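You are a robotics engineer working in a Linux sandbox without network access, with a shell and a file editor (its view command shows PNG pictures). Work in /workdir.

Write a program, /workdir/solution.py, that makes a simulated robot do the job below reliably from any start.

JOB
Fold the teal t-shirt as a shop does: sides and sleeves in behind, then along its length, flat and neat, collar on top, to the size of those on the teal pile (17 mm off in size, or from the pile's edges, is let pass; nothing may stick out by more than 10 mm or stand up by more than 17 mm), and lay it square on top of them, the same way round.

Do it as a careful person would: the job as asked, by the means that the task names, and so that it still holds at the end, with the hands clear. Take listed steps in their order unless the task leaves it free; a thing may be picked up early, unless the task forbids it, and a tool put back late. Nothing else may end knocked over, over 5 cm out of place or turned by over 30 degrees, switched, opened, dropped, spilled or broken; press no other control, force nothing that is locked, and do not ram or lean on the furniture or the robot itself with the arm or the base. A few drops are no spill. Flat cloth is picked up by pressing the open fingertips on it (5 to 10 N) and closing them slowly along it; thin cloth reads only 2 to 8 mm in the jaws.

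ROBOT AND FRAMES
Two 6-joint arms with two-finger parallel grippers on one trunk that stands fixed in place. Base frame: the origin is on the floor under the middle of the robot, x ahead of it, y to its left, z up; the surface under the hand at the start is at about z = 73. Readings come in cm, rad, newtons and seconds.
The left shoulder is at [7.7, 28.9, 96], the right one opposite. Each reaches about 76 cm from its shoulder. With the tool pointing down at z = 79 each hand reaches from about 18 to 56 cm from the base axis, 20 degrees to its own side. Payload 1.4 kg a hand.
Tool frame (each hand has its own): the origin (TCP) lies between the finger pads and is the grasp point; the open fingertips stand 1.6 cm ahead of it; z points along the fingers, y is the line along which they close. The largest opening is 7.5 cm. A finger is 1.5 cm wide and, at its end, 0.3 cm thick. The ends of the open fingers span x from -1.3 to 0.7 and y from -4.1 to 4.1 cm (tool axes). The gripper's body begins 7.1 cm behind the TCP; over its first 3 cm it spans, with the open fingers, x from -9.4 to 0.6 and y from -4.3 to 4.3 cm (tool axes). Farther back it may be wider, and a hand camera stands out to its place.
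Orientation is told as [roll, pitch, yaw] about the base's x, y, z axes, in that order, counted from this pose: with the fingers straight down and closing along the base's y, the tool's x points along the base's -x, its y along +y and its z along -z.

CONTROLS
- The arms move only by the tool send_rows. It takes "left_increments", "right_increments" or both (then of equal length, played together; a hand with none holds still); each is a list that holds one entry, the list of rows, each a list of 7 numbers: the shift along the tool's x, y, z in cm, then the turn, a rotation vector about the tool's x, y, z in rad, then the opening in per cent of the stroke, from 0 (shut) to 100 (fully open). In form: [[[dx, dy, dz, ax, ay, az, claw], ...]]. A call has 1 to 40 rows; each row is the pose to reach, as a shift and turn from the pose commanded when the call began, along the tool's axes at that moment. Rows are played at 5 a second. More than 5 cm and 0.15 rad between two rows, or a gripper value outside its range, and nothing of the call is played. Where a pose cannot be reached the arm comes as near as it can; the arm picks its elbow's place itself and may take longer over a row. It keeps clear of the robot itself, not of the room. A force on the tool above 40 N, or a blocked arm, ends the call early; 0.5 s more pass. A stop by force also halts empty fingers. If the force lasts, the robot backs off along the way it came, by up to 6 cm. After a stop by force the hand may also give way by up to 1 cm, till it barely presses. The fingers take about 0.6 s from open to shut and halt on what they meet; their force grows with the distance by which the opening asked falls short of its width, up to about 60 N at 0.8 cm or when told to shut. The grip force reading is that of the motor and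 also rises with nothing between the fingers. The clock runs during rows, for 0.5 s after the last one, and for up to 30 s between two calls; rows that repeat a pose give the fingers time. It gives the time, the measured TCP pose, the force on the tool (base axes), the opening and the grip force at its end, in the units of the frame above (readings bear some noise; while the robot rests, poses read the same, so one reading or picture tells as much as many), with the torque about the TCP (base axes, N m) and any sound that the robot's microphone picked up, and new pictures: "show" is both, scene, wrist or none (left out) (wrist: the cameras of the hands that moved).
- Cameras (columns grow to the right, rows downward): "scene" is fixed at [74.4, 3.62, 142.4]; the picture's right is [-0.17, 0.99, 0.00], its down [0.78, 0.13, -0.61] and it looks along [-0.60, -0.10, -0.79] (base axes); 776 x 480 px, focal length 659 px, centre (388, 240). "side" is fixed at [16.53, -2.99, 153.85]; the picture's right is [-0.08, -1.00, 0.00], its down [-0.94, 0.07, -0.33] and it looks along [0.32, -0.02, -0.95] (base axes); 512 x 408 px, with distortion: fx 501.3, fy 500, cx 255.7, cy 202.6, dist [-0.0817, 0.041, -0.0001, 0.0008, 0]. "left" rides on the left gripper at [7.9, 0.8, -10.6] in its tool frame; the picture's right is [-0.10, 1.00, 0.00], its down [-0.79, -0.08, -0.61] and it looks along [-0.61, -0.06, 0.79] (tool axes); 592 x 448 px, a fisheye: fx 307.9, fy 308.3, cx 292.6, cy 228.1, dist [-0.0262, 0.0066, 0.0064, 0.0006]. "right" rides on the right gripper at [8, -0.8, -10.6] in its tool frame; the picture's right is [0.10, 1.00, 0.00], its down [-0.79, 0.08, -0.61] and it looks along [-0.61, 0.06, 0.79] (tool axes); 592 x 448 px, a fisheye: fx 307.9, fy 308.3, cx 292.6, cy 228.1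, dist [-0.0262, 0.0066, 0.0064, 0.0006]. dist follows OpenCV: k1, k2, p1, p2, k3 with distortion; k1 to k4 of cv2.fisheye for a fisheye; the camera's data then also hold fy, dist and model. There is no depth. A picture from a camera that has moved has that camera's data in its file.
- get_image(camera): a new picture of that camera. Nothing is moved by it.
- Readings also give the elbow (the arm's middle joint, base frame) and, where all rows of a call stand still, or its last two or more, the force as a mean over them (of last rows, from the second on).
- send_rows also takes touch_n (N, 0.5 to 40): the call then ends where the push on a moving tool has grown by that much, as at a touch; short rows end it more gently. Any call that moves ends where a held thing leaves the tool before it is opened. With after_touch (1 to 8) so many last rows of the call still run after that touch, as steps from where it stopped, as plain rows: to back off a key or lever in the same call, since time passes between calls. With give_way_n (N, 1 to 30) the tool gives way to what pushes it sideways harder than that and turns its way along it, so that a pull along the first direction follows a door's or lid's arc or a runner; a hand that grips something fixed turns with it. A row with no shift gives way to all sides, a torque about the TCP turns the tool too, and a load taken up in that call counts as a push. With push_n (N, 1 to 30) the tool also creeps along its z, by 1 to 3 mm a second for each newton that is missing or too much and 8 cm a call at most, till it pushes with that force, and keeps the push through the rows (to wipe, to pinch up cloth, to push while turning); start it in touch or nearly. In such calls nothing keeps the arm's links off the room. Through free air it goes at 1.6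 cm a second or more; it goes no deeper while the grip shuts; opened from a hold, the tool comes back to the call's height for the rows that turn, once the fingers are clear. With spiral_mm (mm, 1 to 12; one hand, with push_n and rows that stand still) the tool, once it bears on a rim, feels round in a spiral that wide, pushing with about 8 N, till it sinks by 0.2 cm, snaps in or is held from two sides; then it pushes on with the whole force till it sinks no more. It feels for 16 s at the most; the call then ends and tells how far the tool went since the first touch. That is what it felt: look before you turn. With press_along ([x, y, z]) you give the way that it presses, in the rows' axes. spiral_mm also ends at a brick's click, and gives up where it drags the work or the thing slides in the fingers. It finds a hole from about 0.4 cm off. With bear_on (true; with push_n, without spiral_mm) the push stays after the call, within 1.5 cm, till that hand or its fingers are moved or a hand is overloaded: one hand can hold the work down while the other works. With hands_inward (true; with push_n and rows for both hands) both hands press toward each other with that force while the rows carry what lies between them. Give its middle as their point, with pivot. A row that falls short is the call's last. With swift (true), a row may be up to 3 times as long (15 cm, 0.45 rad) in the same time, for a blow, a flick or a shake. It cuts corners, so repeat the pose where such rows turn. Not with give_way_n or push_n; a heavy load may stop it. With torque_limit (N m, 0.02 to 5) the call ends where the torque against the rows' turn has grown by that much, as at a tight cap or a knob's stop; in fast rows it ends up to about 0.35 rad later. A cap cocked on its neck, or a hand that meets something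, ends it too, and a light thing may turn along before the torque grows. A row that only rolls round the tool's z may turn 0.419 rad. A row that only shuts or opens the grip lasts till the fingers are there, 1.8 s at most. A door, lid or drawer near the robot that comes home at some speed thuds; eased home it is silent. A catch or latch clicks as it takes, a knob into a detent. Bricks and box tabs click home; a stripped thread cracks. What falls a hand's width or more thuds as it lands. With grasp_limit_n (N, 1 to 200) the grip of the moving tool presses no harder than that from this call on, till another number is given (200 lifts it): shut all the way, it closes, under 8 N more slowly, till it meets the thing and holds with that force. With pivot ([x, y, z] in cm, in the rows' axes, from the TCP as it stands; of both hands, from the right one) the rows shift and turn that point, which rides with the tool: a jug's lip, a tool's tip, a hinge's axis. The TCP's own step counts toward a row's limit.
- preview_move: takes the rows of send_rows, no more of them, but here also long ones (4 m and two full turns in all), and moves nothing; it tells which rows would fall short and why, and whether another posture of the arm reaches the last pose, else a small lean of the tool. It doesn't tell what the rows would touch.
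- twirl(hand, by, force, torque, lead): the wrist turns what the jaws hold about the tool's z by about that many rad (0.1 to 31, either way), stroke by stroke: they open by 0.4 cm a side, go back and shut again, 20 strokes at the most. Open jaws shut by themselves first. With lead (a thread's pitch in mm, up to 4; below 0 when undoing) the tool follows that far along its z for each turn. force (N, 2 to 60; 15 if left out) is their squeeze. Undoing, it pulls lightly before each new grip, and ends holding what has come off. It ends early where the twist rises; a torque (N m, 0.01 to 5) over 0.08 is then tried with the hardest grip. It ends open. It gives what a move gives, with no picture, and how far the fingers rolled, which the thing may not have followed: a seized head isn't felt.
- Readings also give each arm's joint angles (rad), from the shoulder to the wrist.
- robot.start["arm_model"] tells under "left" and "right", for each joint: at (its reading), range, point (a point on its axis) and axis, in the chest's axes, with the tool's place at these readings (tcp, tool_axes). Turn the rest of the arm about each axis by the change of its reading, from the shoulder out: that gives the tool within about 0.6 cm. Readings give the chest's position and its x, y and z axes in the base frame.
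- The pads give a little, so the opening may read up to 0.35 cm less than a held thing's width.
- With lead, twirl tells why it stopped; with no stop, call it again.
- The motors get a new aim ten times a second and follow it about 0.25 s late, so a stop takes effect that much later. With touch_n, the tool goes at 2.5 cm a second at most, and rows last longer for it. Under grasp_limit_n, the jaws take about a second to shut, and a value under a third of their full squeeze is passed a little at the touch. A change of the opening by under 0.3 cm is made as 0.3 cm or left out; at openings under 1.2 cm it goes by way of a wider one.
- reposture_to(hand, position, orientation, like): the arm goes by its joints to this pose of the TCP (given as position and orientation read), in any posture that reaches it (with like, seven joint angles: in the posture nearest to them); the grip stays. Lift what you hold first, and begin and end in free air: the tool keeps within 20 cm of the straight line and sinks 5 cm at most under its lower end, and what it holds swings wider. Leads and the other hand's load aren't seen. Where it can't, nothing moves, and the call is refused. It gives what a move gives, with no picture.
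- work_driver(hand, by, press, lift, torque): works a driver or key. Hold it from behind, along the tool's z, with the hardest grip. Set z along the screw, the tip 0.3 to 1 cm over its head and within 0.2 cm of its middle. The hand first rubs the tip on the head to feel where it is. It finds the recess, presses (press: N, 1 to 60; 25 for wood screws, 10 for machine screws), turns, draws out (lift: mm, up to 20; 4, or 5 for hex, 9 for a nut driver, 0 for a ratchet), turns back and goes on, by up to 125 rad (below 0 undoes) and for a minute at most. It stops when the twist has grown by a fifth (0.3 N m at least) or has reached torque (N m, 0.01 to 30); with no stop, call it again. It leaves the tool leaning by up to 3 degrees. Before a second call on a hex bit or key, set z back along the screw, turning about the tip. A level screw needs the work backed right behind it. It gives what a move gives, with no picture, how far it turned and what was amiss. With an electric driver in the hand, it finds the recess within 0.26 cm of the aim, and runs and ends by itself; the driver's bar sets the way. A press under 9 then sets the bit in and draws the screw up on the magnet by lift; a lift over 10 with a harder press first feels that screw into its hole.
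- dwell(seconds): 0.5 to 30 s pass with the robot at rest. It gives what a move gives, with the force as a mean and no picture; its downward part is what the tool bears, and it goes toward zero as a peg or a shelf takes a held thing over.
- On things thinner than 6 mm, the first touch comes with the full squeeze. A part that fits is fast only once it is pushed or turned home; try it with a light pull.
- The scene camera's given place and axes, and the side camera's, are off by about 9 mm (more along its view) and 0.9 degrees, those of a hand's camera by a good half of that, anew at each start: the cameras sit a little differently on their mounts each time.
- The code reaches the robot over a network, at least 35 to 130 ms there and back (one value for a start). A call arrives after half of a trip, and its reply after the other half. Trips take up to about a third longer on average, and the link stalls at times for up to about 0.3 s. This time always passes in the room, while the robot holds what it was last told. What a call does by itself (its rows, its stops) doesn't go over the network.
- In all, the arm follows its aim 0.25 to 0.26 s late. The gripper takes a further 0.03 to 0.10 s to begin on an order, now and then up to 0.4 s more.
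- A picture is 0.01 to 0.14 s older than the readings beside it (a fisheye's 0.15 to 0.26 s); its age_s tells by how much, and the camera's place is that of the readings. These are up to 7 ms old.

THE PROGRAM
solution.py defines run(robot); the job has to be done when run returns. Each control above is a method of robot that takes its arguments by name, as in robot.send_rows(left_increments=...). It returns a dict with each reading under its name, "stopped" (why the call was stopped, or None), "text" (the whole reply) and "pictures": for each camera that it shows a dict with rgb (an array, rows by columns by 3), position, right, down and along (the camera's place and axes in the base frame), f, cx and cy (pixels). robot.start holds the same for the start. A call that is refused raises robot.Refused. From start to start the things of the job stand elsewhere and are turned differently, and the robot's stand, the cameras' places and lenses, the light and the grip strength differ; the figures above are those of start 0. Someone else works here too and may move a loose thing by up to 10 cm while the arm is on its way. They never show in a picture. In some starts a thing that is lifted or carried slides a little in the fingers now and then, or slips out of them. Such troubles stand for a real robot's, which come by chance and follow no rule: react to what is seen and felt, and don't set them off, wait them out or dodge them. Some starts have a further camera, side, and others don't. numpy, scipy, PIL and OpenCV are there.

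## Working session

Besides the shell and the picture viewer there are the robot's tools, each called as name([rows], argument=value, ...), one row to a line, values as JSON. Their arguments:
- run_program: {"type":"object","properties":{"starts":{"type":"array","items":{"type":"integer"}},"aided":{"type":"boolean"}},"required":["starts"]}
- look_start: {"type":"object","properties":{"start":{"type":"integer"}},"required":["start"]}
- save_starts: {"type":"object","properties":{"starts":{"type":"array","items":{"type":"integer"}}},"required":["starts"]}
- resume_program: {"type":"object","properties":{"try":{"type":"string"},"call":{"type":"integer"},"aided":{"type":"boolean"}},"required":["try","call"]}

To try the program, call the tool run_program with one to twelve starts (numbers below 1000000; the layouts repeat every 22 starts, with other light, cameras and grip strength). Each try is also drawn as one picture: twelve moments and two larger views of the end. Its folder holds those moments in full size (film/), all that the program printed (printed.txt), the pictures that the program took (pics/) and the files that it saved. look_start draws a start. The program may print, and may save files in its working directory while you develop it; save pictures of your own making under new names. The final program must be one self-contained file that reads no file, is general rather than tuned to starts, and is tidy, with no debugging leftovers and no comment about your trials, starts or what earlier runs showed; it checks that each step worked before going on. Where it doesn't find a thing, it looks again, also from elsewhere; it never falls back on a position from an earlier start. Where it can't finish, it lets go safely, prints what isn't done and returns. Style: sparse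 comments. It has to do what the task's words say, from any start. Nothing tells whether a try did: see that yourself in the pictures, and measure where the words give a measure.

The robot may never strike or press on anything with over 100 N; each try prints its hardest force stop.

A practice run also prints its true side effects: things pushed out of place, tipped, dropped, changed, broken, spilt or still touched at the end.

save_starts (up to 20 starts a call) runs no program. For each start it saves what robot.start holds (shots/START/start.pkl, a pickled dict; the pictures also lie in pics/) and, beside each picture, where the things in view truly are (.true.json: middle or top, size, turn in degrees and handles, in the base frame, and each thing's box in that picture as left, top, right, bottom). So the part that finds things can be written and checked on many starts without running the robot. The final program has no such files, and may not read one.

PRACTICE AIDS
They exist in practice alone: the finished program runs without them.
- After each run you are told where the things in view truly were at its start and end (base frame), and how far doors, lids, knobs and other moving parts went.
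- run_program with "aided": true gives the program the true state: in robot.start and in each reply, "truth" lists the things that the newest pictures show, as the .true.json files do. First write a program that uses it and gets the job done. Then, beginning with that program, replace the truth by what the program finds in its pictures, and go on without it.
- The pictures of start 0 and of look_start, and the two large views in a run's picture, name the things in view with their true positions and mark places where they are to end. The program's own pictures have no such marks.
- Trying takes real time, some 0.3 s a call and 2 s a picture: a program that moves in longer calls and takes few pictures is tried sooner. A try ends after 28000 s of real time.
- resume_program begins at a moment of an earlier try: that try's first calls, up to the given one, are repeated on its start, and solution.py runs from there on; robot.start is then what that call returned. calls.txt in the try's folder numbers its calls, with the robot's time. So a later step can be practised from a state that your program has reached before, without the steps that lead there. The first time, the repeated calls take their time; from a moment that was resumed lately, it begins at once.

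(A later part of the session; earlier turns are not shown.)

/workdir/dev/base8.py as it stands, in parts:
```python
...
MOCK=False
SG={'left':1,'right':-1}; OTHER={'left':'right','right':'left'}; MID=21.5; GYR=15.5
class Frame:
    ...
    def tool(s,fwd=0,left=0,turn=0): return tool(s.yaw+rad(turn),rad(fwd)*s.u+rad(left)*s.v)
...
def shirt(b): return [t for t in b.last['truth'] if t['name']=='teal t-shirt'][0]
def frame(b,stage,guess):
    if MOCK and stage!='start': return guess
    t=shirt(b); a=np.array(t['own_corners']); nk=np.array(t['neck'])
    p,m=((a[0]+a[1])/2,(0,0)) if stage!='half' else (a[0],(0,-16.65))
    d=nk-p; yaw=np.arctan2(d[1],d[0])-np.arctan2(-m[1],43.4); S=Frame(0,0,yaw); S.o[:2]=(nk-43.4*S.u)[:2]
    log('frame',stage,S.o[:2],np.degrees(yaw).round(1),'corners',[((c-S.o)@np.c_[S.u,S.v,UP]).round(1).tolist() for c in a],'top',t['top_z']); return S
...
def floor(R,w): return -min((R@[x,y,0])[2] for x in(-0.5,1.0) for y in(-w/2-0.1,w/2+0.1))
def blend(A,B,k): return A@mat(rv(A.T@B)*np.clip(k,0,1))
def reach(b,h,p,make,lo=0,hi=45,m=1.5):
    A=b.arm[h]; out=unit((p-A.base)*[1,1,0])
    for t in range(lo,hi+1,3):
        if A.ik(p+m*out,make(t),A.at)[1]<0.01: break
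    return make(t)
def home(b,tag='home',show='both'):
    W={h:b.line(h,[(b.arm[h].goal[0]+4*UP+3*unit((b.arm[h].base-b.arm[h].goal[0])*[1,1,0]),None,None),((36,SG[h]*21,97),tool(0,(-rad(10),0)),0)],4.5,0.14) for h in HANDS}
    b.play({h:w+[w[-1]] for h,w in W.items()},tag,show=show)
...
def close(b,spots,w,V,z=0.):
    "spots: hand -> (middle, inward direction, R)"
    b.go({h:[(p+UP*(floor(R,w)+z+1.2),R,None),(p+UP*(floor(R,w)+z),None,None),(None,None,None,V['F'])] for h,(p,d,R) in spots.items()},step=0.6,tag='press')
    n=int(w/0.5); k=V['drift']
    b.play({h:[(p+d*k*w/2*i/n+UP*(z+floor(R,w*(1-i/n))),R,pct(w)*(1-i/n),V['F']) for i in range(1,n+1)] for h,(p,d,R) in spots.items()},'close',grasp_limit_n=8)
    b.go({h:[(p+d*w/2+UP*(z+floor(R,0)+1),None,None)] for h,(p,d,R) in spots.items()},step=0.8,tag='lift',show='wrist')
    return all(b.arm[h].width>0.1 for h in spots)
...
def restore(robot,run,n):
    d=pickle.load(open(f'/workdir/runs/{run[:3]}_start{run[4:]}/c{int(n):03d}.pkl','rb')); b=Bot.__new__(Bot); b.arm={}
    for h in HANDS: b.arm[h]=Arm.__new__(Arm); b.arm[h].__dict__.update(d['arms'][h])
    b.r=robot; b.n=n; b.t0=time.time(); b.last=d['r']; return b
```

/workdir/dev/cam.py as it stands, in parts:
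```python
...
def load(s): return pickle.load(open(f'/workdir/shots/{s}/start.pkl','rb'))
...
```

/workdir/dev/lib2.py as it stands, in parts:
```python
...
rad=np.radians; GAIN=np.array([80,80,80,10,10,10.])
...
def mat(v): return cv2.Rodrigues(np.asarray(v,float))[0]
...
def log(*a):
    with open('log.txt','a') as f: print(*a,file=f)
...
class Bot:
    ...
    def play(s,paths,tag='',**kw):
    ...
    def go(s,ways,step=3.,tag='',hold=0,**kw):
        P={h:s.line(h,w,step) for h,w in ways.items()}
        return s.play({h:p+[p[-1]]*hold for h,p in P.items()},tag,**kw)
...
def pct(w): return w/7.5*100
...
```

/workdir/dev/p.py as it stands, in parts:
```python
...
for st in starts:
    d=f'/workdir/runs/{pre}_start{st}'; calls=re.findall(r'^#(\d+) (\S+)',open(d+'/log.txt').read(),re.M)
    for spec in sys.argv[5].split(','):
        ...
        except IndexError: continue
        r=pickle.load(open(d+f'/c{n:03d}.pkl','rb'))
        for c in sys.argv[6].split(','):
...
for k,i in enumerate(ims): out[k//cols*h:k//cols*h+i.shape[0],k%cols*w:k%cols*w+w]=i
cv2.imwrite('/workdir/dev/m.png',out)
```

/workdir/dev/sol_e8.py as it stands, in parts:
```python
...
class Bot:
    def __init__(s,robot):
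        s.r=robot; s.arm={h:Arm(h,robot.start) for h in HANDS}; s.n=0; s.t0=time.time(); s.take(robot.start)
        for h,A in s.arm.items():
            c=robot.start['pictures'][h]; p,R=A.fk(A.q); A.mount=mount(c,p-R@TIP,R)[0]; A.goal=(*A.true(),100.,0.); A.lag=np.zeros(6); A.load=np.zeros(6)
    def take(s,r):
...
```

```bash
cd /workdir; cat > dev/x2.py <<'E'

from scipy.interpolate import PchipInterpolator
def curve(way,n):
    way=np.array(way,float); t=np.r_[0,np.cumsum(np.linalg.norm(np.diff(way[:,:2],axis=0),axis=1))]
    return PchipInterpolator(t,way)(np.linspace(0,t[-1],n+1)[1:])
def length2(b,S,V):
    if V['grasp']=='hem':
        w=4.5; mid=w/2-0.8+0.8; G=mid+w/2; v=V['v']
        post=lambda h,t: mat(-rad(t)*S.v)@S.tool(0,SG[h]*30,-SG[h]*90)
        R={h:post(h,V['t0']) for h in HANDS}
        b.go({h:[(S(mid,SG[h]*(v+3),9),R[h],pct(w)),(S(mid,SG[h]*v,4),None,None)] for h in HANDS},step=4,tag='above',hold=2,show='wrist')
        close(b,{h:(S(mid,SG[h]*v),S.u,R[h]) for h in HANDS},w,dict(F=7,drift=0),0.2)
        R2={h:post(h,V['t1']) for h in HANDS}; left=G-0.8-0.5
    else:
        w=4; G=2.5; tau=V['tau']; R={h:S.tool(0,SG[h]*tau) for h in HANDS}; E=9.3
        y={h:-SG[h]*R[h][:,1] for h in HANDS}
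        if tau<15:
            v=E-2.6; at=lambda h,k:S(G,SG[h]*(v+k/2),floor(R[h],k)+0.1)
        else:
            v=E-0.6; at=lambda h,k:S(G,SG[h]*(v+(k/w)*1.3),floor(R[h],0))+y[h]*k/2
        b.go({h:[(at(h,w)+8*UP+SG[h]*3*S.v,R[h],pct(w)),(at(h,w)+3.5*UP,None,None)] for h in HANDS},step=4,tag='above',hold=2,show='wrist')
        b.go({h:[(at(h,w),None,None),(None,None,None,V['F'])] for h in HANDS},step=0.8,tag='press',show='wrist')
        b.play({h:[(at(h,k),R[h],pct(k),V['F']) for k in np.linspace(w,0,9)[1:]] for h in HANDS},'close',grasp_limit_n=8)
        b.go({h:[(at(h,0)+1.2*UP,None,None)] for h in HANDS},step=0.8,tag='lift',show='wrist')
        R2={h:mat(rad(V['t1'])*-S.v)@S.tool(0,SG[h]*35,SG[h]*95) for h in HANDS}; left=G-0.8
    pull=V['pull']; end=42-left-pull; fold=22-pull; H=V['H']
    if pull: way=[(G,1.5,0),(G-2,6,0),(G-3.5,11,0.1),(G-1,15,0.2),(fold,H,0.5),((fold+end)/2+1,H*0.65+1,0.8),(end,3.5,1)]
    else: way=[(G,1.5,0),((G+fold)/2-1,H*0.65,0.2),(fold,H,0.5),((fold+end)/2+1,H*0.65+1,0.8),(end,3.5,1)]
    P={h:[(S(u,SG[h]*(v+V['spread']*min(1,k*2.5)),z),blend(R[h],R2[h],k),0,0) for u,z,k in curve(way,26)] for h in HANDS}
    b.play({h:p[:15] for h,p in P.items()},'half',show='both'); b.play({h:p[15:] for h,p in P.items()},'over',show='both')
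    b.go({h:[(None,None,pct(2)),(None,None,None),(S(end+1.5,SG[h]*(v+2),5),None,None),(S(end+2,SG[h]*(v+4),8),None,None)] for h in HANDS},step=1.5,tag='off')
    b.go({'right':[(b.arm['right'].goal[0]+[-5,-10,6],None,None),((36,-25,95),tool(0),0)],'left':[(b.arm['left'].goal[0]+[-5,5,6],None,None),(S(fold+3,0,17),S.tool(5),100)]},step=4.5,tag='look',hold=2,show='both')
def job(robot):
    b=restore(robot,'010_43',17) if not MOCK else Bot(robot); S=frame(b,'strip',Frame(26,0,0)); k=0 if MOCK else int(os.getcwd().split('/')[-1][:3])-13
    if MOCK: home(b); k=int(os.environ['K'])
    V=[dict(grasp='hem',v=6.5,t0=15,t1=-10,pull=9,H=17,spread=0.7),
       dict(grasp='hem',v=6.5,t0=15,t1=-10,pull=9,H=11,spread=0.7),
       dict(grasp='loop',tau=5,F=6,t1=0,pull=9,H=17,spread=0.5),
       dict(grasp='loop',tau=45,F=2,t1=0,pull=9,H=17,spread=0.)][k]; log(V)
    length2(b,S,V)
E
cat dev/lib2.py dev/base8.py dev/x2.py > solution.py; for k in 0 2 3; do K=$k python3 dev/mock.py 21; done
```

```text
#1 home t=2.0 gap 13.5 at 0/7 stand 18.2
{'grasp': 'hem', 'v': 6.5, 't0': 15, 't1': -10, 'pull': 9, 'H': 17, 'spread': 0.7}
#2 above t=6.6 gap 4.6 at 17/20 stand 1.5
#3 press t=8.6 gap 4.3 at 0/7 stand -0.6
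#4 close t=11.0 gap 9.3 at 0/9 stand -0.6
#5 lift t=12.4 gap 4.9 at 3/4 stand 1.2
#6 half t=16.0 gap 4.8 at 3/15 stand 1.8
#7 over t=18.8 gap 7.2 at 0/11 stand 22.8
#8 off t=21.0 gap 7.9 at 0/8 stand 32.6
   !! lean right 15
#9 look t=25.6 gap 11.5 at 16/20 stand 20.1

#1 home t=2.0 gap 13.5 at 0/7 stand 18.2
{'grasp': 'loop', 'tau': 5, 'F': 6, 't1': 0, 'pull': 9, 'H': 17, 'spread': 0.5}
#2 above t=4.4 gap 1.9 at 6/9 stand 4.3
#3 press t=6.2 gap 3.0 at 0/6 stand 1.4
#4 close t=8.4 gap -0.3 at 7/8 stand 1.9
#5 lift t=9.4 gap -2.0 at 1/2 stand 2.9
#6 half t=13.0 gap -0.7 at 0/15 stand 4.0
#7 over t=15.8 gap 10.2 at 0/11 stand 25.2
#8 off t=18.0 gap 12.9 at 0/8 stand 33.0
#9 look t=22.8 gap 11.0 at 18/21 stand 21.0

#1 home t=2.0 gap 13.5 at 0/7 stand 18.2
{'grasp': 'loop', 'tau': 45, 'F': 2, 't1': 0, 'pull': 9, 'H': 17, 'spread': 0.0}
#2 above t=5.0 gap 15.8 at 9/12 stand 1.8
#3 press t=6.8 gap 15.5 at 4/6 stand 1.6
#4 close t=9.0 gap 16.3 at 0/8 stand 1.9
#5 lift t=10.0 gap 16.1 at 1/2 stand 2.1
#6 half t=13.6 gap 15.7 at 5/15 stand 0.9
#7 over t=16.4 gap 16.3 at 0/11 stand 22.7
#8 off t=18.6 gap 16.6 at 0/8 stand 32.4
#9 look t=23.4 gap 11.0 at 18/21 stand 21.0
```

```bash
cd /workdir; sed -i "s/t0=15/t0=6/g; s/tau=5,/tau=14,/" dev/x2.py; cat dev/lib2.py dev/base8.py dev/x2.py > solution.py
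```

```text
(no output)
```

resume_program(try="010_start43", call=17, aided=true)

```text
start 43: the program ran to its end; ended at 94 s after 8 calls; force stops 0; side effects: none; picture: runs/013_start43/film.png
truly, at the start (base frame, cm): teal t-shirt middle [51.2, -4.0, 73.2], its own corners (two of the hem, then the upper outer ends) [[29.2, -22.1, 73.2], [27.0, 11.2, 73.2], [61.0, 22.0, 73.3], [64.3, -28.4, 73.3]], the middle of its top edge [71.4, -2.7, 73.2], 100% lying open; folded teal t-shirt middle [45.2, 46.9, 76.1], turned -111.0 degrees; folded teal t-shirt middle [45.8, 46.2, 74.0], turned -113.0 degrees
truly, at the end (base frame, cm): teal t-shirt middle [51.2, -0.7, 74.2], its own corners (two of the hem, then the upper outer ends) [[60.6, -5.1, 74.4], [59.7, 4.6, 74.5], [54.4, -3.5, 74.6], [55.4, 2.8, 75.0]], the middle of its top edge [63.7, -0.6, 73.2], 30% lying open
```

resume_program(try="010_start43", call=17, aided=true)

```text
start 43: the program ran to its end; ended at 92 s after 8 calls; force stops 0; side effects: none; picture: runs/014_start43/film.png
truly, at the start (base frame, cm): teal t-shirt middle [51.2, -4.0, 73.2], its own corners (two of the hem, then the upper outer ends) [[29.2, -22.1, 73.2], [27.0, 11.2, 73.2], [61.0, 22.0, 73.3], [64.3, -28.4, 73.3]], the middle of its top edge [71.4, -2.7, 73.2], 100% lying open; folded teal t-shirt middle [45.2, 46.9, 76.1], turned -111.0 degrees; folded teal t-shirt middle [45.8, 46.2, 74.0], turned -113.0 degrees
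truly, at the end (base frame, cm): teal t-shirt middle [51.3, -0.8, 74.2], its own corners (two of the hem, then the upper outer ends) [[60.9, -5.3, 74.5], [60.1, 5.0, 74.4], [54.5, -3.5, 74.5], [55.4, 3.2, 74.8]], the middle of its top edge [63.8, -0.5, 73.2], 29% lying open
```

resume_program(try="010_start43", call=17, aided=true)

```text
start 43: the program ran to its end; ended at 90 s after 8 calls; force stops 0; side effects: none; picture: runs/015_start43/film.png
truly, at the start (base frame, cm): teal t-shirt middle [51.2, -4.0, 73.2], its own corners (two of the hem, then the upper outer ends) [[29.2, -22.1, 73.2], [27.0, 11.2, 73.2], [61.0, 22.0, 73.3], [64.3, -28.4, 73.3]], the middle of its top edge [71.4, -2.7, 73.2], 100% lying open; folded teal t-shirt middle [45.2, 46.9, 76.1], turned -111.0 degrees; folded teal t-shirt middle [45.8, 46.2, 74.0], turned -113.0 degrees
truly, at the end (base frame, cm): teal t-shirt middle [51.1, 0.4, 74.2], its own corners (two of the hem, then the upper outer ends) [[60.0, -6.0, 74.0], [61.8, 6.5, 74.5], [53.5, -2.3, 74.7], [54.7, 3.9, 75.0]], the middle of its top edge [62.8, 0.4, 73.2], 31% lying open
```

resume_program(try="010_start43", call=17, aided=true)

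```text
start 43: the program ran to its end; ended at 85 s after 8 calls; force stops 1, the hardest at 40 N; side effects: none; picture: runs/016_start43/film.png
truly, at the start (base frame, cm): teal t-shirt middle [51.2, -4.0, 73.2], its own corners (two of the hem, then the upper outer ends) [[29.2, -22.1, 73.2], [27.0, 11.2, 73.2], [61.0, 22.0, 73.3], [64.3, -28.4, 73.3]], the middle of its top edge [71.4, -2.7, 73.2], 100% lying open; folded teal t-shirt middle [45.2, 46.9, 76.1], turned -111.0 degrees; folded teal t-shirt middle [45.8, 46.2, 74.0], turned -113.0 degrees
truly, at the end (base frame, cm): teal t-shirt middle [49.3, 2.9, 74.2], its own corners (two of the hem, then the upper outer ends) [[41.0, 11.5, 77.5], [59.8, 5.5, 74.6], [54.1, -1.1, 74.8], [55.0, 4.9, 75.8]], the middle of its top edge [63.5, 1.5, 73.2], 34% lying open
```

```bash
cd /workdir; for r in 013 014 015 016; do cut -c1-150 runs/${r}_start43/log.txt | grep -A3 'grasp\|lift\|look' | grep -v '^--\|above' | cut -c1-140 | grep 'grasp\|#\| T \|g [4-9]\.\|g 1[0-9]' ; done
```

```text
{'grasp': 'hem', 'v': 6.5, 't0': 6, 't1': -10, 'pull': 9, 'H': 17, 'spread': 0.7}
#21 lift t=80.8 real=106 
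    l [30.28  6.03 74.67] err [ 0.04  0.05 -0.03] [ 0.3 -0.2 -0. ] F [-5.3, 1.6, 3.0] w 0.62 g 11.5
    r [30.08 -7.04 74.56] err [-0.09 -0.02 -0.15] [-0.5 -0.3  0.2] F [-6.3, -1.9, 1.7] w 0.62 g 5.9
    T [[29.0, -5.3, 75.9], [29.9, 4.4, 76.5], [58.6, -3.5, 74.8], [59.4, 2.6, 75.8]] [68.2, -0.8, 73.2] top 77.0
#25 look t=94.4 real=181 
    T [[60.6, -5.1, 74.4], [59.7, 4.6, 74.5], [54.4, -3.5, 74.6], [55.4, 2.8, 75.0]] [63.7, -0.6, 73.2] top 77.1
{'grasp': 'hem', 'v': 6.5, 't0': 6, 't1': -10, 'pull': 9, 'H': 11, 'spread': 0.7}
#21 lift t=73.6 real=43 
    r [30.05 -7.1  74.47] err [-0.12 -0.09 -0.23] [-0.3 -0.1  0.1] F [-6.0, -2.2, 1.7] w 0.57 g 11.2
    T [[28.9, -5.6, 75.8], [29.8, 4.3, 76.6], [58.5, -3.5, 74.8], [59.4, 2.6, 75.8]] [68.1, -0.8, 73.2] top 77.0
#25 look t=91.8 real=127 
    r [ 35.8  -24.97  95.13] err [-0.2   0.03  0.13] [-0.2  0.1 -0.3] F [6.4, -1.0, 1.2] w 0.0 g 19.0
    T [[60.9, -5.3, 74.5], [60.1, 5.0, 74.4], [54.5, -3.5, 74.5], [55.4, 3.2, 74.8]] [63.8, -0.5, 73.2] top 77.3
{'grasp': 'loop', 'tau': 14, 'F': 6, 't1': 0, 'pull': 9, 'H': 17, 'spread': 0.5}
#21 lift t=71.3 real=41 
    l [28.35  6.22 74.18] err [ 0.12  0.02 -0.15] [0.5 0.3 0.5] F [-0.4, 1.6, -4.6] w 0.42 g 10.8
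    r [27.95 -7.77 74.16] err [-0.22 -0.56 -0.16] [-1.8  0.1 -0.5] F [-0.1, -2.1, -3.9] w 0.21 g 7.7
    T [[26.8, -4.4, 74.9], [27.7, 3.7, 75.6], [59.6, -3.5, 74.8], [60.4, 2.5, 75.8]] [69.1, -0.7, 73.2] top 76.0
#25 look t=89.9 real=140 
    r [ 35.91 -24.89  94.96] err [-0.09  0.11 -0.04] [ 0.4 -0.5  0.4] F [8.8, -0.2, 2.5] w 0.0 g 17.6
    T [[60.0, -6.0, 74.0], [61.8, 6.5, 74.5], [53.5, -2.3, 74.7], [54.7, 3.9, 75.0]] [62.8, 0.4, 73.2] top 77.9
{'grasp': 'loop', 'tau': 45, 'F': 2, 't1': 0, 'pull': 9, 'H': 17, 'spread': 0.0}
#21 lift t=70.6 real=24 
    T [[26.7, -4.9, 75.4], [26.6, 4.6, 74.8], [59.6, -3.5, 74.8], [60.4, 2.5, 75.8]] [69.1, -0.7, 73.2] top 76.0
#25 look t=84.7 real=87 
    T [[41.0, 11.5, 77.5], [59.8, 5.5, 74.6], [54.1, -1.1, 74.8], [55.0, 4.9, 75.8]] [63.5, 1.5, 73.2] top 78.5
```

```bash
cd /workdir; cat > dev/pp.py <<'E'
import sys,pickle,cv2,numpy as np,glob,re
# pp.py cols width runs(013_43,...) tag[:nth]/cam,... [crop]
cols,w=int(sys.argv[1]),int(sys.argv[2]); ims=[]
for run in sys.argv[3].split(','):
  for d in sorted(glob.glob(f'/workdir/runs/{run[:3]}_start{run[4:] or "*"}'),key=lambda d:int(d.split('start')[1])):
    calls=re.findall(r'^#(\d+) (\S+)',open(d+'/log.txt').read(),re.M)
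    for spec in sys.argv[4].split(','):
        spec,cams=spec.split('/'); tag,_,nth=spec.partition(':'); ns=[int(tag)] if tag.isdigit() else [int(n) for n,t in calls if t==tag and glob.glob(d+f'/c{int(n):03d}.pkl')]
        for c in cams:
            c={'l':'left','r':'right','s':'scene','d':'side'}[c]
            try: n=ns[int(nth or -1)]; r=pickle.load(open(d+f'/c{n:03d}.pkl','rb')); i=r['r']['pictures'][c]['rgb'][...,::-1].copy()
            except Exception: ims.append(np.zeros((10,w,3),np.uint8)); continue
            i=np.clip(i*(160/np.percentile(i,90)),0,255).astype(np.uint8)
            if len(sys.argv)>5 and c in('left','right'): x0,y0,x1,y1=map(int,sys.argv[5].split(',')); i=i[y0:y1,x0:x1]
            i=cv2.resize(i,(w,int(w*i.shape[0]/i.shape[1])),interpolation=cv2.INTER_AREA if w<i.shape[1] else cv2.INTER_CUBIC)
            cv2.putText(i,f"{d.split('/')[-1].replace('start','')} #{n} {r['tag']} {c}",(4,14),0,0.45,(0,255,255),1); ims.append(i)
h=max(i.shape[0] for i in ims); out=np.zeros((h*((len(ims)+cols-1)//cols),w*cols,3),np.uint8)
for k,i in enumerate(ims): out[k//cols*h:k//cols*h+i.shape[0],k%cols*w:k%cols*w+w]=i
cv2.imwrite('/workdir/dev/m.png',out)
E
python3 dev/pp.py 5 380 013,014,015,016 lift/l,half/l,over/l,over/r,look/l 100,20,500,340
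```

```text
(no output)
```

View /workdir/dev/m.png

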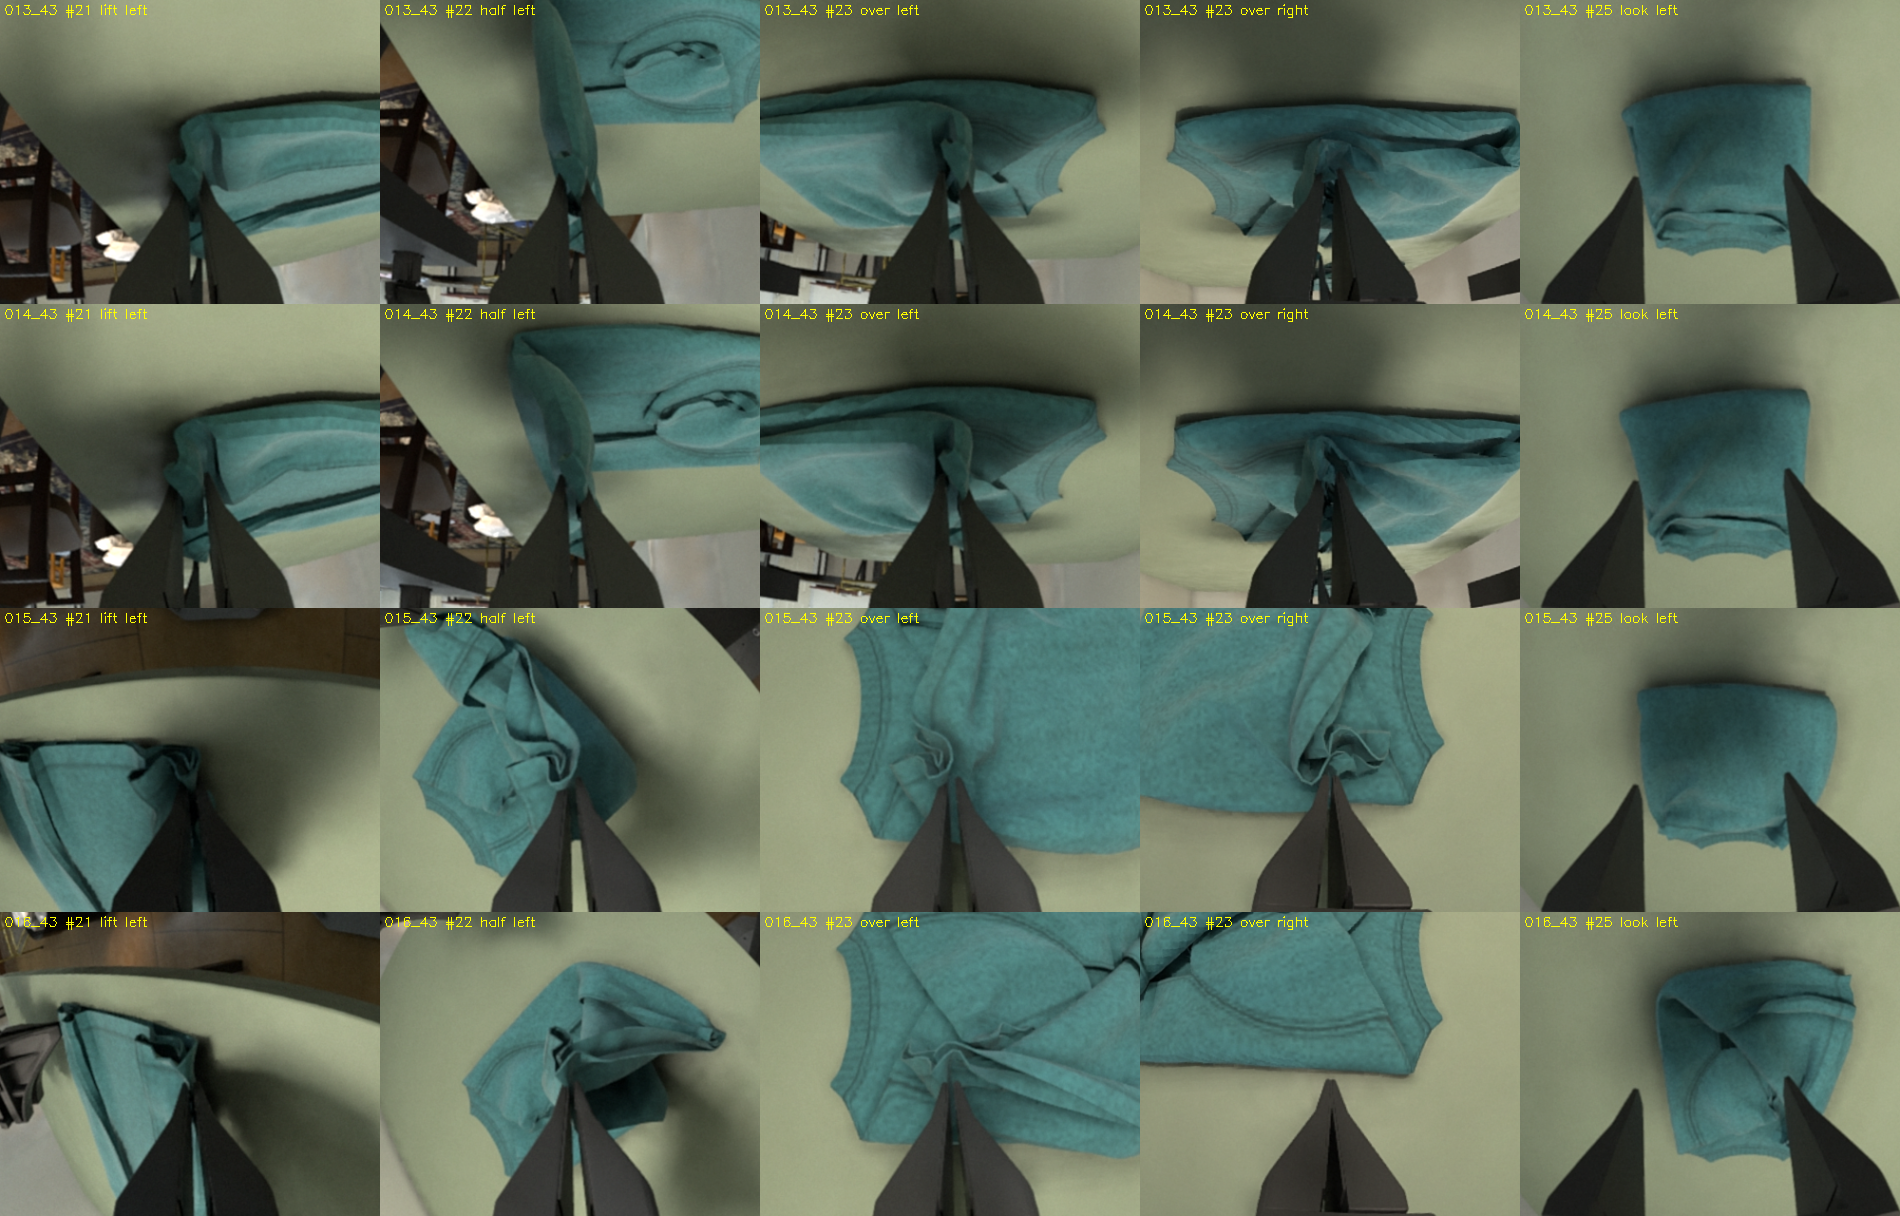

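```bash
cd /workdir; python3 dev/pp.py 4 480 010_43,010_32,010_52,010_83 up/rs,turn/rs
```

```text
(no output)
```

View /workdir/dev/m.png

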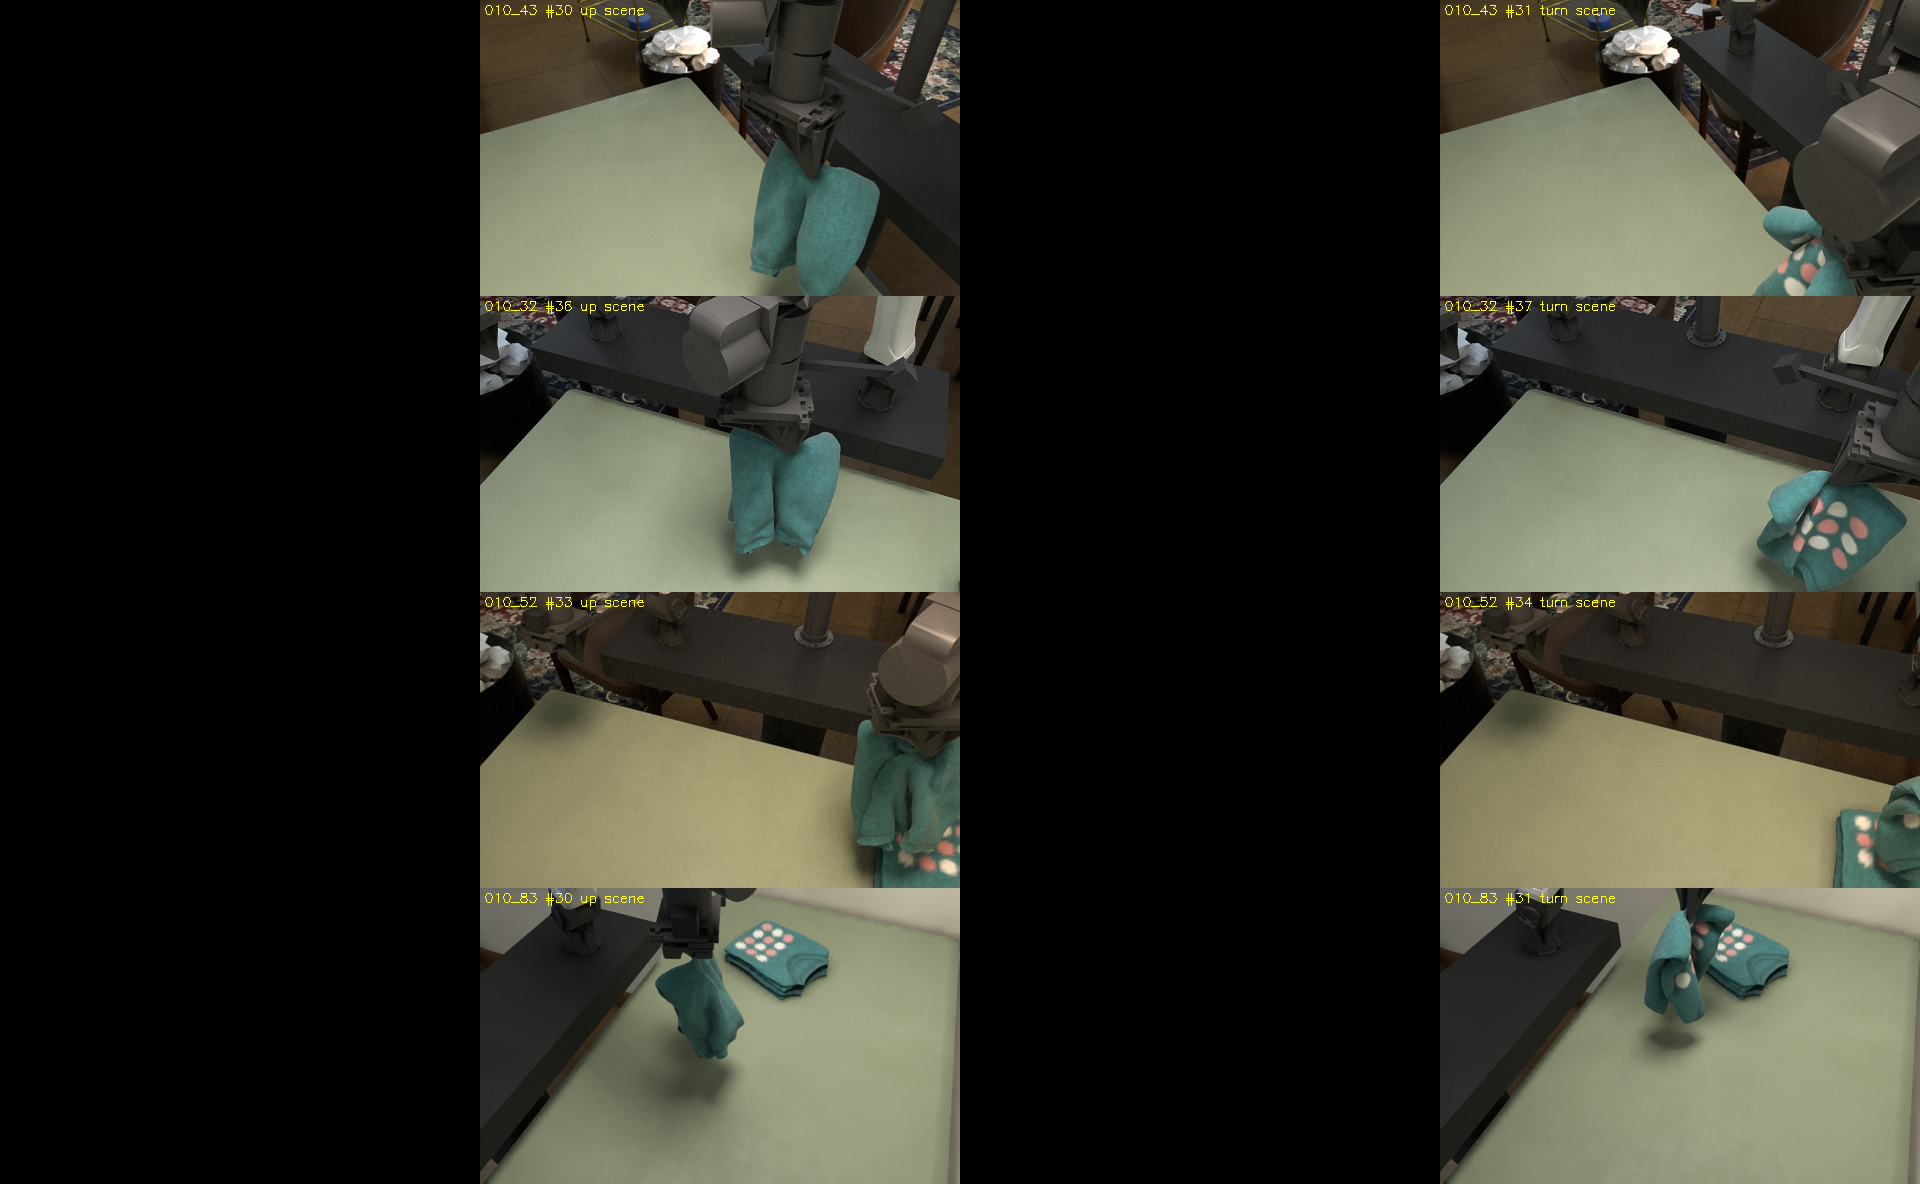

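```bash
cd /workdir; python3 - <<'E'
s=open('dev/x2.py').read(); s=s[:s.index('def job(robot):')]
s=s.replace("end=42-left-pull; fold=22-pull","end=42.2-left-5.4; fold=22-5.4")
s+='''
def rel(b,Q):
    t=shirt(b); M=np.c_[Q.u,Q.v,UP]; f=lambda p:((np.array(p)-Q.o)@M).round(1).tolist()
    log('REL centre',f(t['centre']),'corners',f(t['corners']),'neck',f(t['neck']),'hem',f(t['own_corners'][:2]),'top',round(t['top_z']-Q.o[2],1))
def inspect(b,Q):
    h='left'; A=b.arm[h]
    b.go({h:[(A.goal[0]+8*UP+2*Q.u,None,None),(Q(-4,0,17),Q.tool(8),100)]},step=4,tag='top',hold=1,show='both'); rel(b,Q)
    b.go({h:[(Q(0,-12,17),Q.tool(0,-10,60),100),(Q(0,-19,1.5),Q.tool(0,-30,85),100)]},step=4,tag='flank',hold=1,show='wrist')
def transfer2(b,S,Q,V):
    h='left'; A=b.arm[h]; w=V['w']; mid=-V['out']+w/2; R=S.tool(-V.get('t0',0),5,-90)
    b.go({h:[(S(mid,0,10),R,pct(w)),(S(mid,0,5.5),None,None)],'right':[((30,-36,95),None,None)]},step=4,tag='above',hold=2,show='wrist')
    close(b,{h:(S(mid,0),S.u,R)},w,dict(F=V['F'],drift=0),V['z'])
    b.go({h:[(S(mid+3,0,12),S.tool(0,5,-90),None),(S(mid+3,2,24),None,None),((37,16,101),tool(rad(-70)),None)]},step=2,tag='up',show='both')
    b.go({h:[((36,22,102),tool(rad(20)),None),((38,28,103),tool(Q.yaw+rad(90)),None)]},step=2,tag='turn',show='both')
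    Lh=22.9-mid-w/2+1.5; a=V['a']; R1=reach(b,h,Q(a,0,Lh+2),lambda t:Q.tool(-t,0,90),lo=20,hi=66); e=-11.45+V['e']
    R2=Q.tool(-V['t2'],0,90)
    b.go({h:[(Q(a,0,Lh+4),R1,None)]},step=2,tag='hang',hold=3,show='both')
    way=curve([(a,Lh+4,0),(a-1,Lh-V['dip'],0),(a-9,Lh*0.62,0.4),(e+2-V['back'],5,0.9),(e-V['back'],V['z2'],1)],22)
    b.play({h:[(Q(x,0,z),blend(R1,R2,k),0,0) for x,z,k in way]},'lay',show='both'); rel(b,Q)
    if V['back']: b.go({h:[(Q(e,0,V['z2']),None,None)]},step=0.7,tag='push',show='both'); rel(b,Q)
    b.go({h:[(None,None,pct(2.5)),(None,None,None),(Q(e,0,V['z2']+1)-4*R2[:,2],None,None)]},step=1.5,tag='off')
    inspect(b,Q)
Q43=Frame(45.2,46.9,rad(-21),77.2)
'''
open('dev/base9.py','w').write(s)
open('dev/x3.py','w').write('''
def job(robot):
    b=restore(robot,'010_43',17) if not MOCK else Bot(robot); S=frame(b,'strip',Frame(26,0,0))
    if MOCK: home(b)
    length2(b,S,dict(grasp='hem',v=6.5,t0=6,t1=-10,pull=9,H=17,spread=0.7))
    if not MOCK: S.o[:2]=(np.array(shirt(b)['neck'])-21.3*S.u)[:2]; rel(b,Frame(*S(11.45,0)[:2],S.yaw))
    else: S.o+=16*S.u
    transfer2(b,S,Q43,dict(w=4.5,out=0.8,F=6,z=0.3,a=13,e=2.5,t2=40,dip=2,back=2.5,z2=2.2))
''')
E
cat dev/lib2.py dev/base8.py dev/base9.py dev/x3.py > solution.py; python3 dev/mock.py 21 2>&1 | tail -22 | cut -c1-150
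```

```text
#8 off t=21.0 gap 8.4 at 0/8 stand 35.0
   !! lean right 19
   !! lean left 14
#9 look t=25.6 gap 12.6 at 15/20 stand 20.1
   !! lean left 17
#10 above t=30.0 gap 16.0 at 0/19 stand 15.7
#11 press t=32.8 gap 21.0 at 0/11 stand 15.7
#12 close t=35.2 gap 22.3 at 0/9 stand 15.7
#13 lift t=36.6 gap 22.4 at 0/4 stand 15.7
   !! lean left 77
#14 up t=41.6 gap 21.9 at 9/22 stand 15.7
#15 turn t=46.8 gap 35.0 at 0/23 stand 15.7
#16 hang t=50.6 gap 50.0 at 0/16 stand 15.7
#17 lay t=55.6 gap 51.9 at 0/22 stand 5.4
REL centre [23.8, -45.4, -4.0] corners [[23.7, -17.6, -3.9], [-4.2, -39.9, -4.0], [9.8, -70.2, -4.0], [44.8, -63.5, -3.9]] neck [42.2, -36.9, -4.0] he
#18 push t=57.0 gap 52.6 at 3/4 stand 7.5
REL centre [23.8, -45.4, -4.0] corners [[23.7, -17.6, -3.9], [-4.2, -39.9, -4.0], [9.8, -70.2, -4.0], [44.8, -63.5, -3.9]] neck [42.2, -36.9, -4.0] he
#19 off t=59.0 gap 52.6 at 0/7 stand 8.7
#20 top t=63.6 gap 51.7 at 18/20 stand 10.6
REL centre [23.8, -45.4, -4.0] corners [[23.7, -17.6, -3.9], [-4.2, -39.9, -4.0], [9.8, -70.2, -4.0], [44.8, -63.5, -3.9]] neck [42.2, -36.9, -4.0] he
#21 flank t=67.6 gap 46.8 at 15/17 stand 14.4
```

```bash
cd /workdir; python3 - <<'E'
s=open('dev/base9.py').read()
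s=s.replace("[(S(mid+3,0,12),S.tool(0,5,-90),None),(S(mid+3,2,24),None,None),((37,16,101),tool(rad(-70)),None)]","[(S(mid+3,0,12),S.tool(-10,10,-90),None),(S(mid,3,23),S.tool(-20,10,-90),None),((36,18,101),tool(rad(-70)),None)]")
s=s.replace("((36,22,102),tool(rad(20)),None),((38,28,103)","((36,24,101),tool(rad(20)),None),((38,30,101)")
s=s.replace("R=S.tool(-V.get('t0',0),5,-90)","R=reach(b,h,S(mid,0),lambda t:S.tool(-V.get('t0',0),t,-90))")
s=s.replace("[(b.arm['right'].goal[0]+[-5,-10,6],None,None),","[(b.arm['right'].goal[0]+[-8,-10,4],None,None),").replace("(b.arm['left'].goal[0]+[-5,5,6],None,None),(S(fold+3,0,17),S.tool(5),100)","(b.arm['left'].goal[0]+[-8,5,4],None,None),(S(fold+1,0,15),S.tool(0),100)")
open('dev/base9.py','w').write(s)
E
cat dev/lib2.py dev/base8.py dev/base9.py dev/x3.py > solution.py; python3 dev/mock.py 21 2>&1 | tail -22 | cut -c1-50 | grep -v REL
```

```text
   !! lean right 17
#8 off t=21.0 gap 8.4 at 0/8 stand 35.0
   !! lean right 11
   !! lean left 12
#9 look t=25.6 gap 12.1 at 16/20 stand 20.1
   !! lean left 14
#10 above t=30.0 gap 14.3 at 0/19 stand 15.7
#11 press t=32.8 gap 19.3 at 0/11 stand 15.7
#12 close t=35.2 gap 20.9 at 0/9 stand 15.7
#13 lift t=36.6 gap 20.9 at 0/4 stand 15.7
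#14 up t=41.4 gap 21.2 at 0/21 stand 15.7
#15 turn t=46.6 gap 36.7 at 0/23 stand 15.7
#16 hang t=50.2 gap 51.4 at 0/15 stand 15.7
#17 lay t=55.2 gap 51.9 at 0/22 stand 5.3
#18 push t=56.6 gap 52.6 at 3/4 stand 7.4
#19 off t=58.6 gap 52.6 at 0/7 stand 8.6
#20 top t=63.2 gap 51.7 at 18/20 stand 10.5
#21 flank t=67.2 gap 46.8 at 15/17 stand 14.4
```

resume_program(try="010_start43", call=17, aided=true)

```text
start 43: the program ran to its end; ended at 136 s after 20 calls; force stops 0; side effects: none; picture: runs/017_start43/film.png
truly, at the start (base frame, cm): teal t-shirt middle [51.2, -4.0, 73.2], its own corners (two of the hem, then the upper outer ends) [[29.2, -22.1, 73.2], [27.0, 11.2, 73.2], [61.0, 22.0, 73.3], [64.3, -28.4, 73.3]], the middle of its top edge [71.4, -2.7, 73.2], 100% lying open; folded teal t-shirt middle [45.2, 46.9, 76.1], turned -111.0 degrees; folded teal t-shirt middle [45.8, 46.2, 74.0], turned -113.0 degrees
truly, at the end (base frame, cm): teal t-shirt middle [45.1, 46.4, 79.2], its own corners (two of the hem, then the upper outer ends) [[51.3, 51.2, 78.6], [49.8, 38.7, 77.3], [52.0, 46.8, 78.5], [50.5, 42.8, 77.3]], the middle of its top edge [53.3, 41.3, 77.3], 26% lying open; folded teal t-shirt middle [45.8, 46.2, 74.0], turned -113.0 degrees; folded teal t-shirt middle [45.2, 46.9, 76.1], turned -111.0 degrees
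```

```bash
cd /workdir; grep 'REL\|^#\|!!' runs/017_start43/log.txt | cut -c1-220; grep -A1 ' lift' runs/017_start43/log.txt | tail -1; python3 dev/pp.py 4 480 017 look/l,lift/l,up/ls,hang/l,lay/l,push/l,top/l,flank/l
```

```text
#18 above t=67.3 real=5 
#19 press t=69.5 real=13 
#20 close t=71.6 real=26 stopped in row 3 (left hand): the held thing left the tool; the commanded pose is now the measured one
#21 lift t=73.2 real=36 
#22 half t=76.9 real=58 
   !! lean left 13
   !! lean right 12
#23 over t=79.8 real=77 
   !! lean left 17
   !! lean right 16
#24 off t=86.9 real=108 
   !! lean right 11
   !! lean left 12
#25 look t=91.6 real=113 
REL centre [-1.1, -0.2, 1.2] corners [[9.0, 9.2, 0.6], [-10.6, 9.1, 0.6], [-9.9, -9.8, 2.0], [8.7, -9.9, 0.9]] neck [9.9, -0.0, 0.2] hem [[10.6, -4.6, 1.1], [9.9, 5.5, 1.0]] top 4.2
   !! lean left 17
#26 above t=96.1 real=118 
#27 press t=98.9 real=129 
#28 close t=103.3 real=163 stopped in row 8 (left hand): the held thing left the tool; the commanded pose is now the measured one
#29 lift t=104.8 real=172 
#30 up t=109.9 real=201 
#31 turn t=115.2 real=259 
#32 hang t=118.9 real=294 
#33 lay t=123.9 real=342 
REL centre [-0.1, -0.5, 2.0] corners [[-11.2, 3.5, 2.3], [-8.7, -9.3, 2.0], [10.5, -5.9, 0.6], [8.5, 9.8, 2.1]] neck [9.5, -2.2, 0.3] hem [[3.9, 6.2, 1.6], [7.2, -6.0, 0.1]] top 5.1
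#34 push t=125.3 real=361 
REL centre [0.2, -0.5, 2.0] corners [[-8.9, 6.3, 1.3], [-8.7, -9.1, 2.0], [10.7, -6.0, 0.5], [8.5, 10.0, 1.4]] neck [9.6, -2.3, 0.1] hem [[4.2, 6.2, 1.4], [7.2, -6.0, 0.1]] top 4.9
#35 off t=127.6 real=386 
#36 top t=132.2 real=394 
REL centre [0.1, -0.5, 2.0] corners [[-10.8, 3.7, 2.3], [-8.7, -9.4, 1.5], [10.7, -6.0, 0.5], [8.4, 10.1, 1.4]] neck [9.6, -2.3, 0.1] hem [[4.2, 6.2, 1.4], [7.2, -6.0, 0.1]] top 4.9
#37 flank t=136.2 real=399 
    l [46.04 -0.66 74.61] err [-0.06 -0.14  0.31] [-0.1 -0.1 -0.3] F [-8.4, 5.8, 1.8] w 0.42 g 9.8
```

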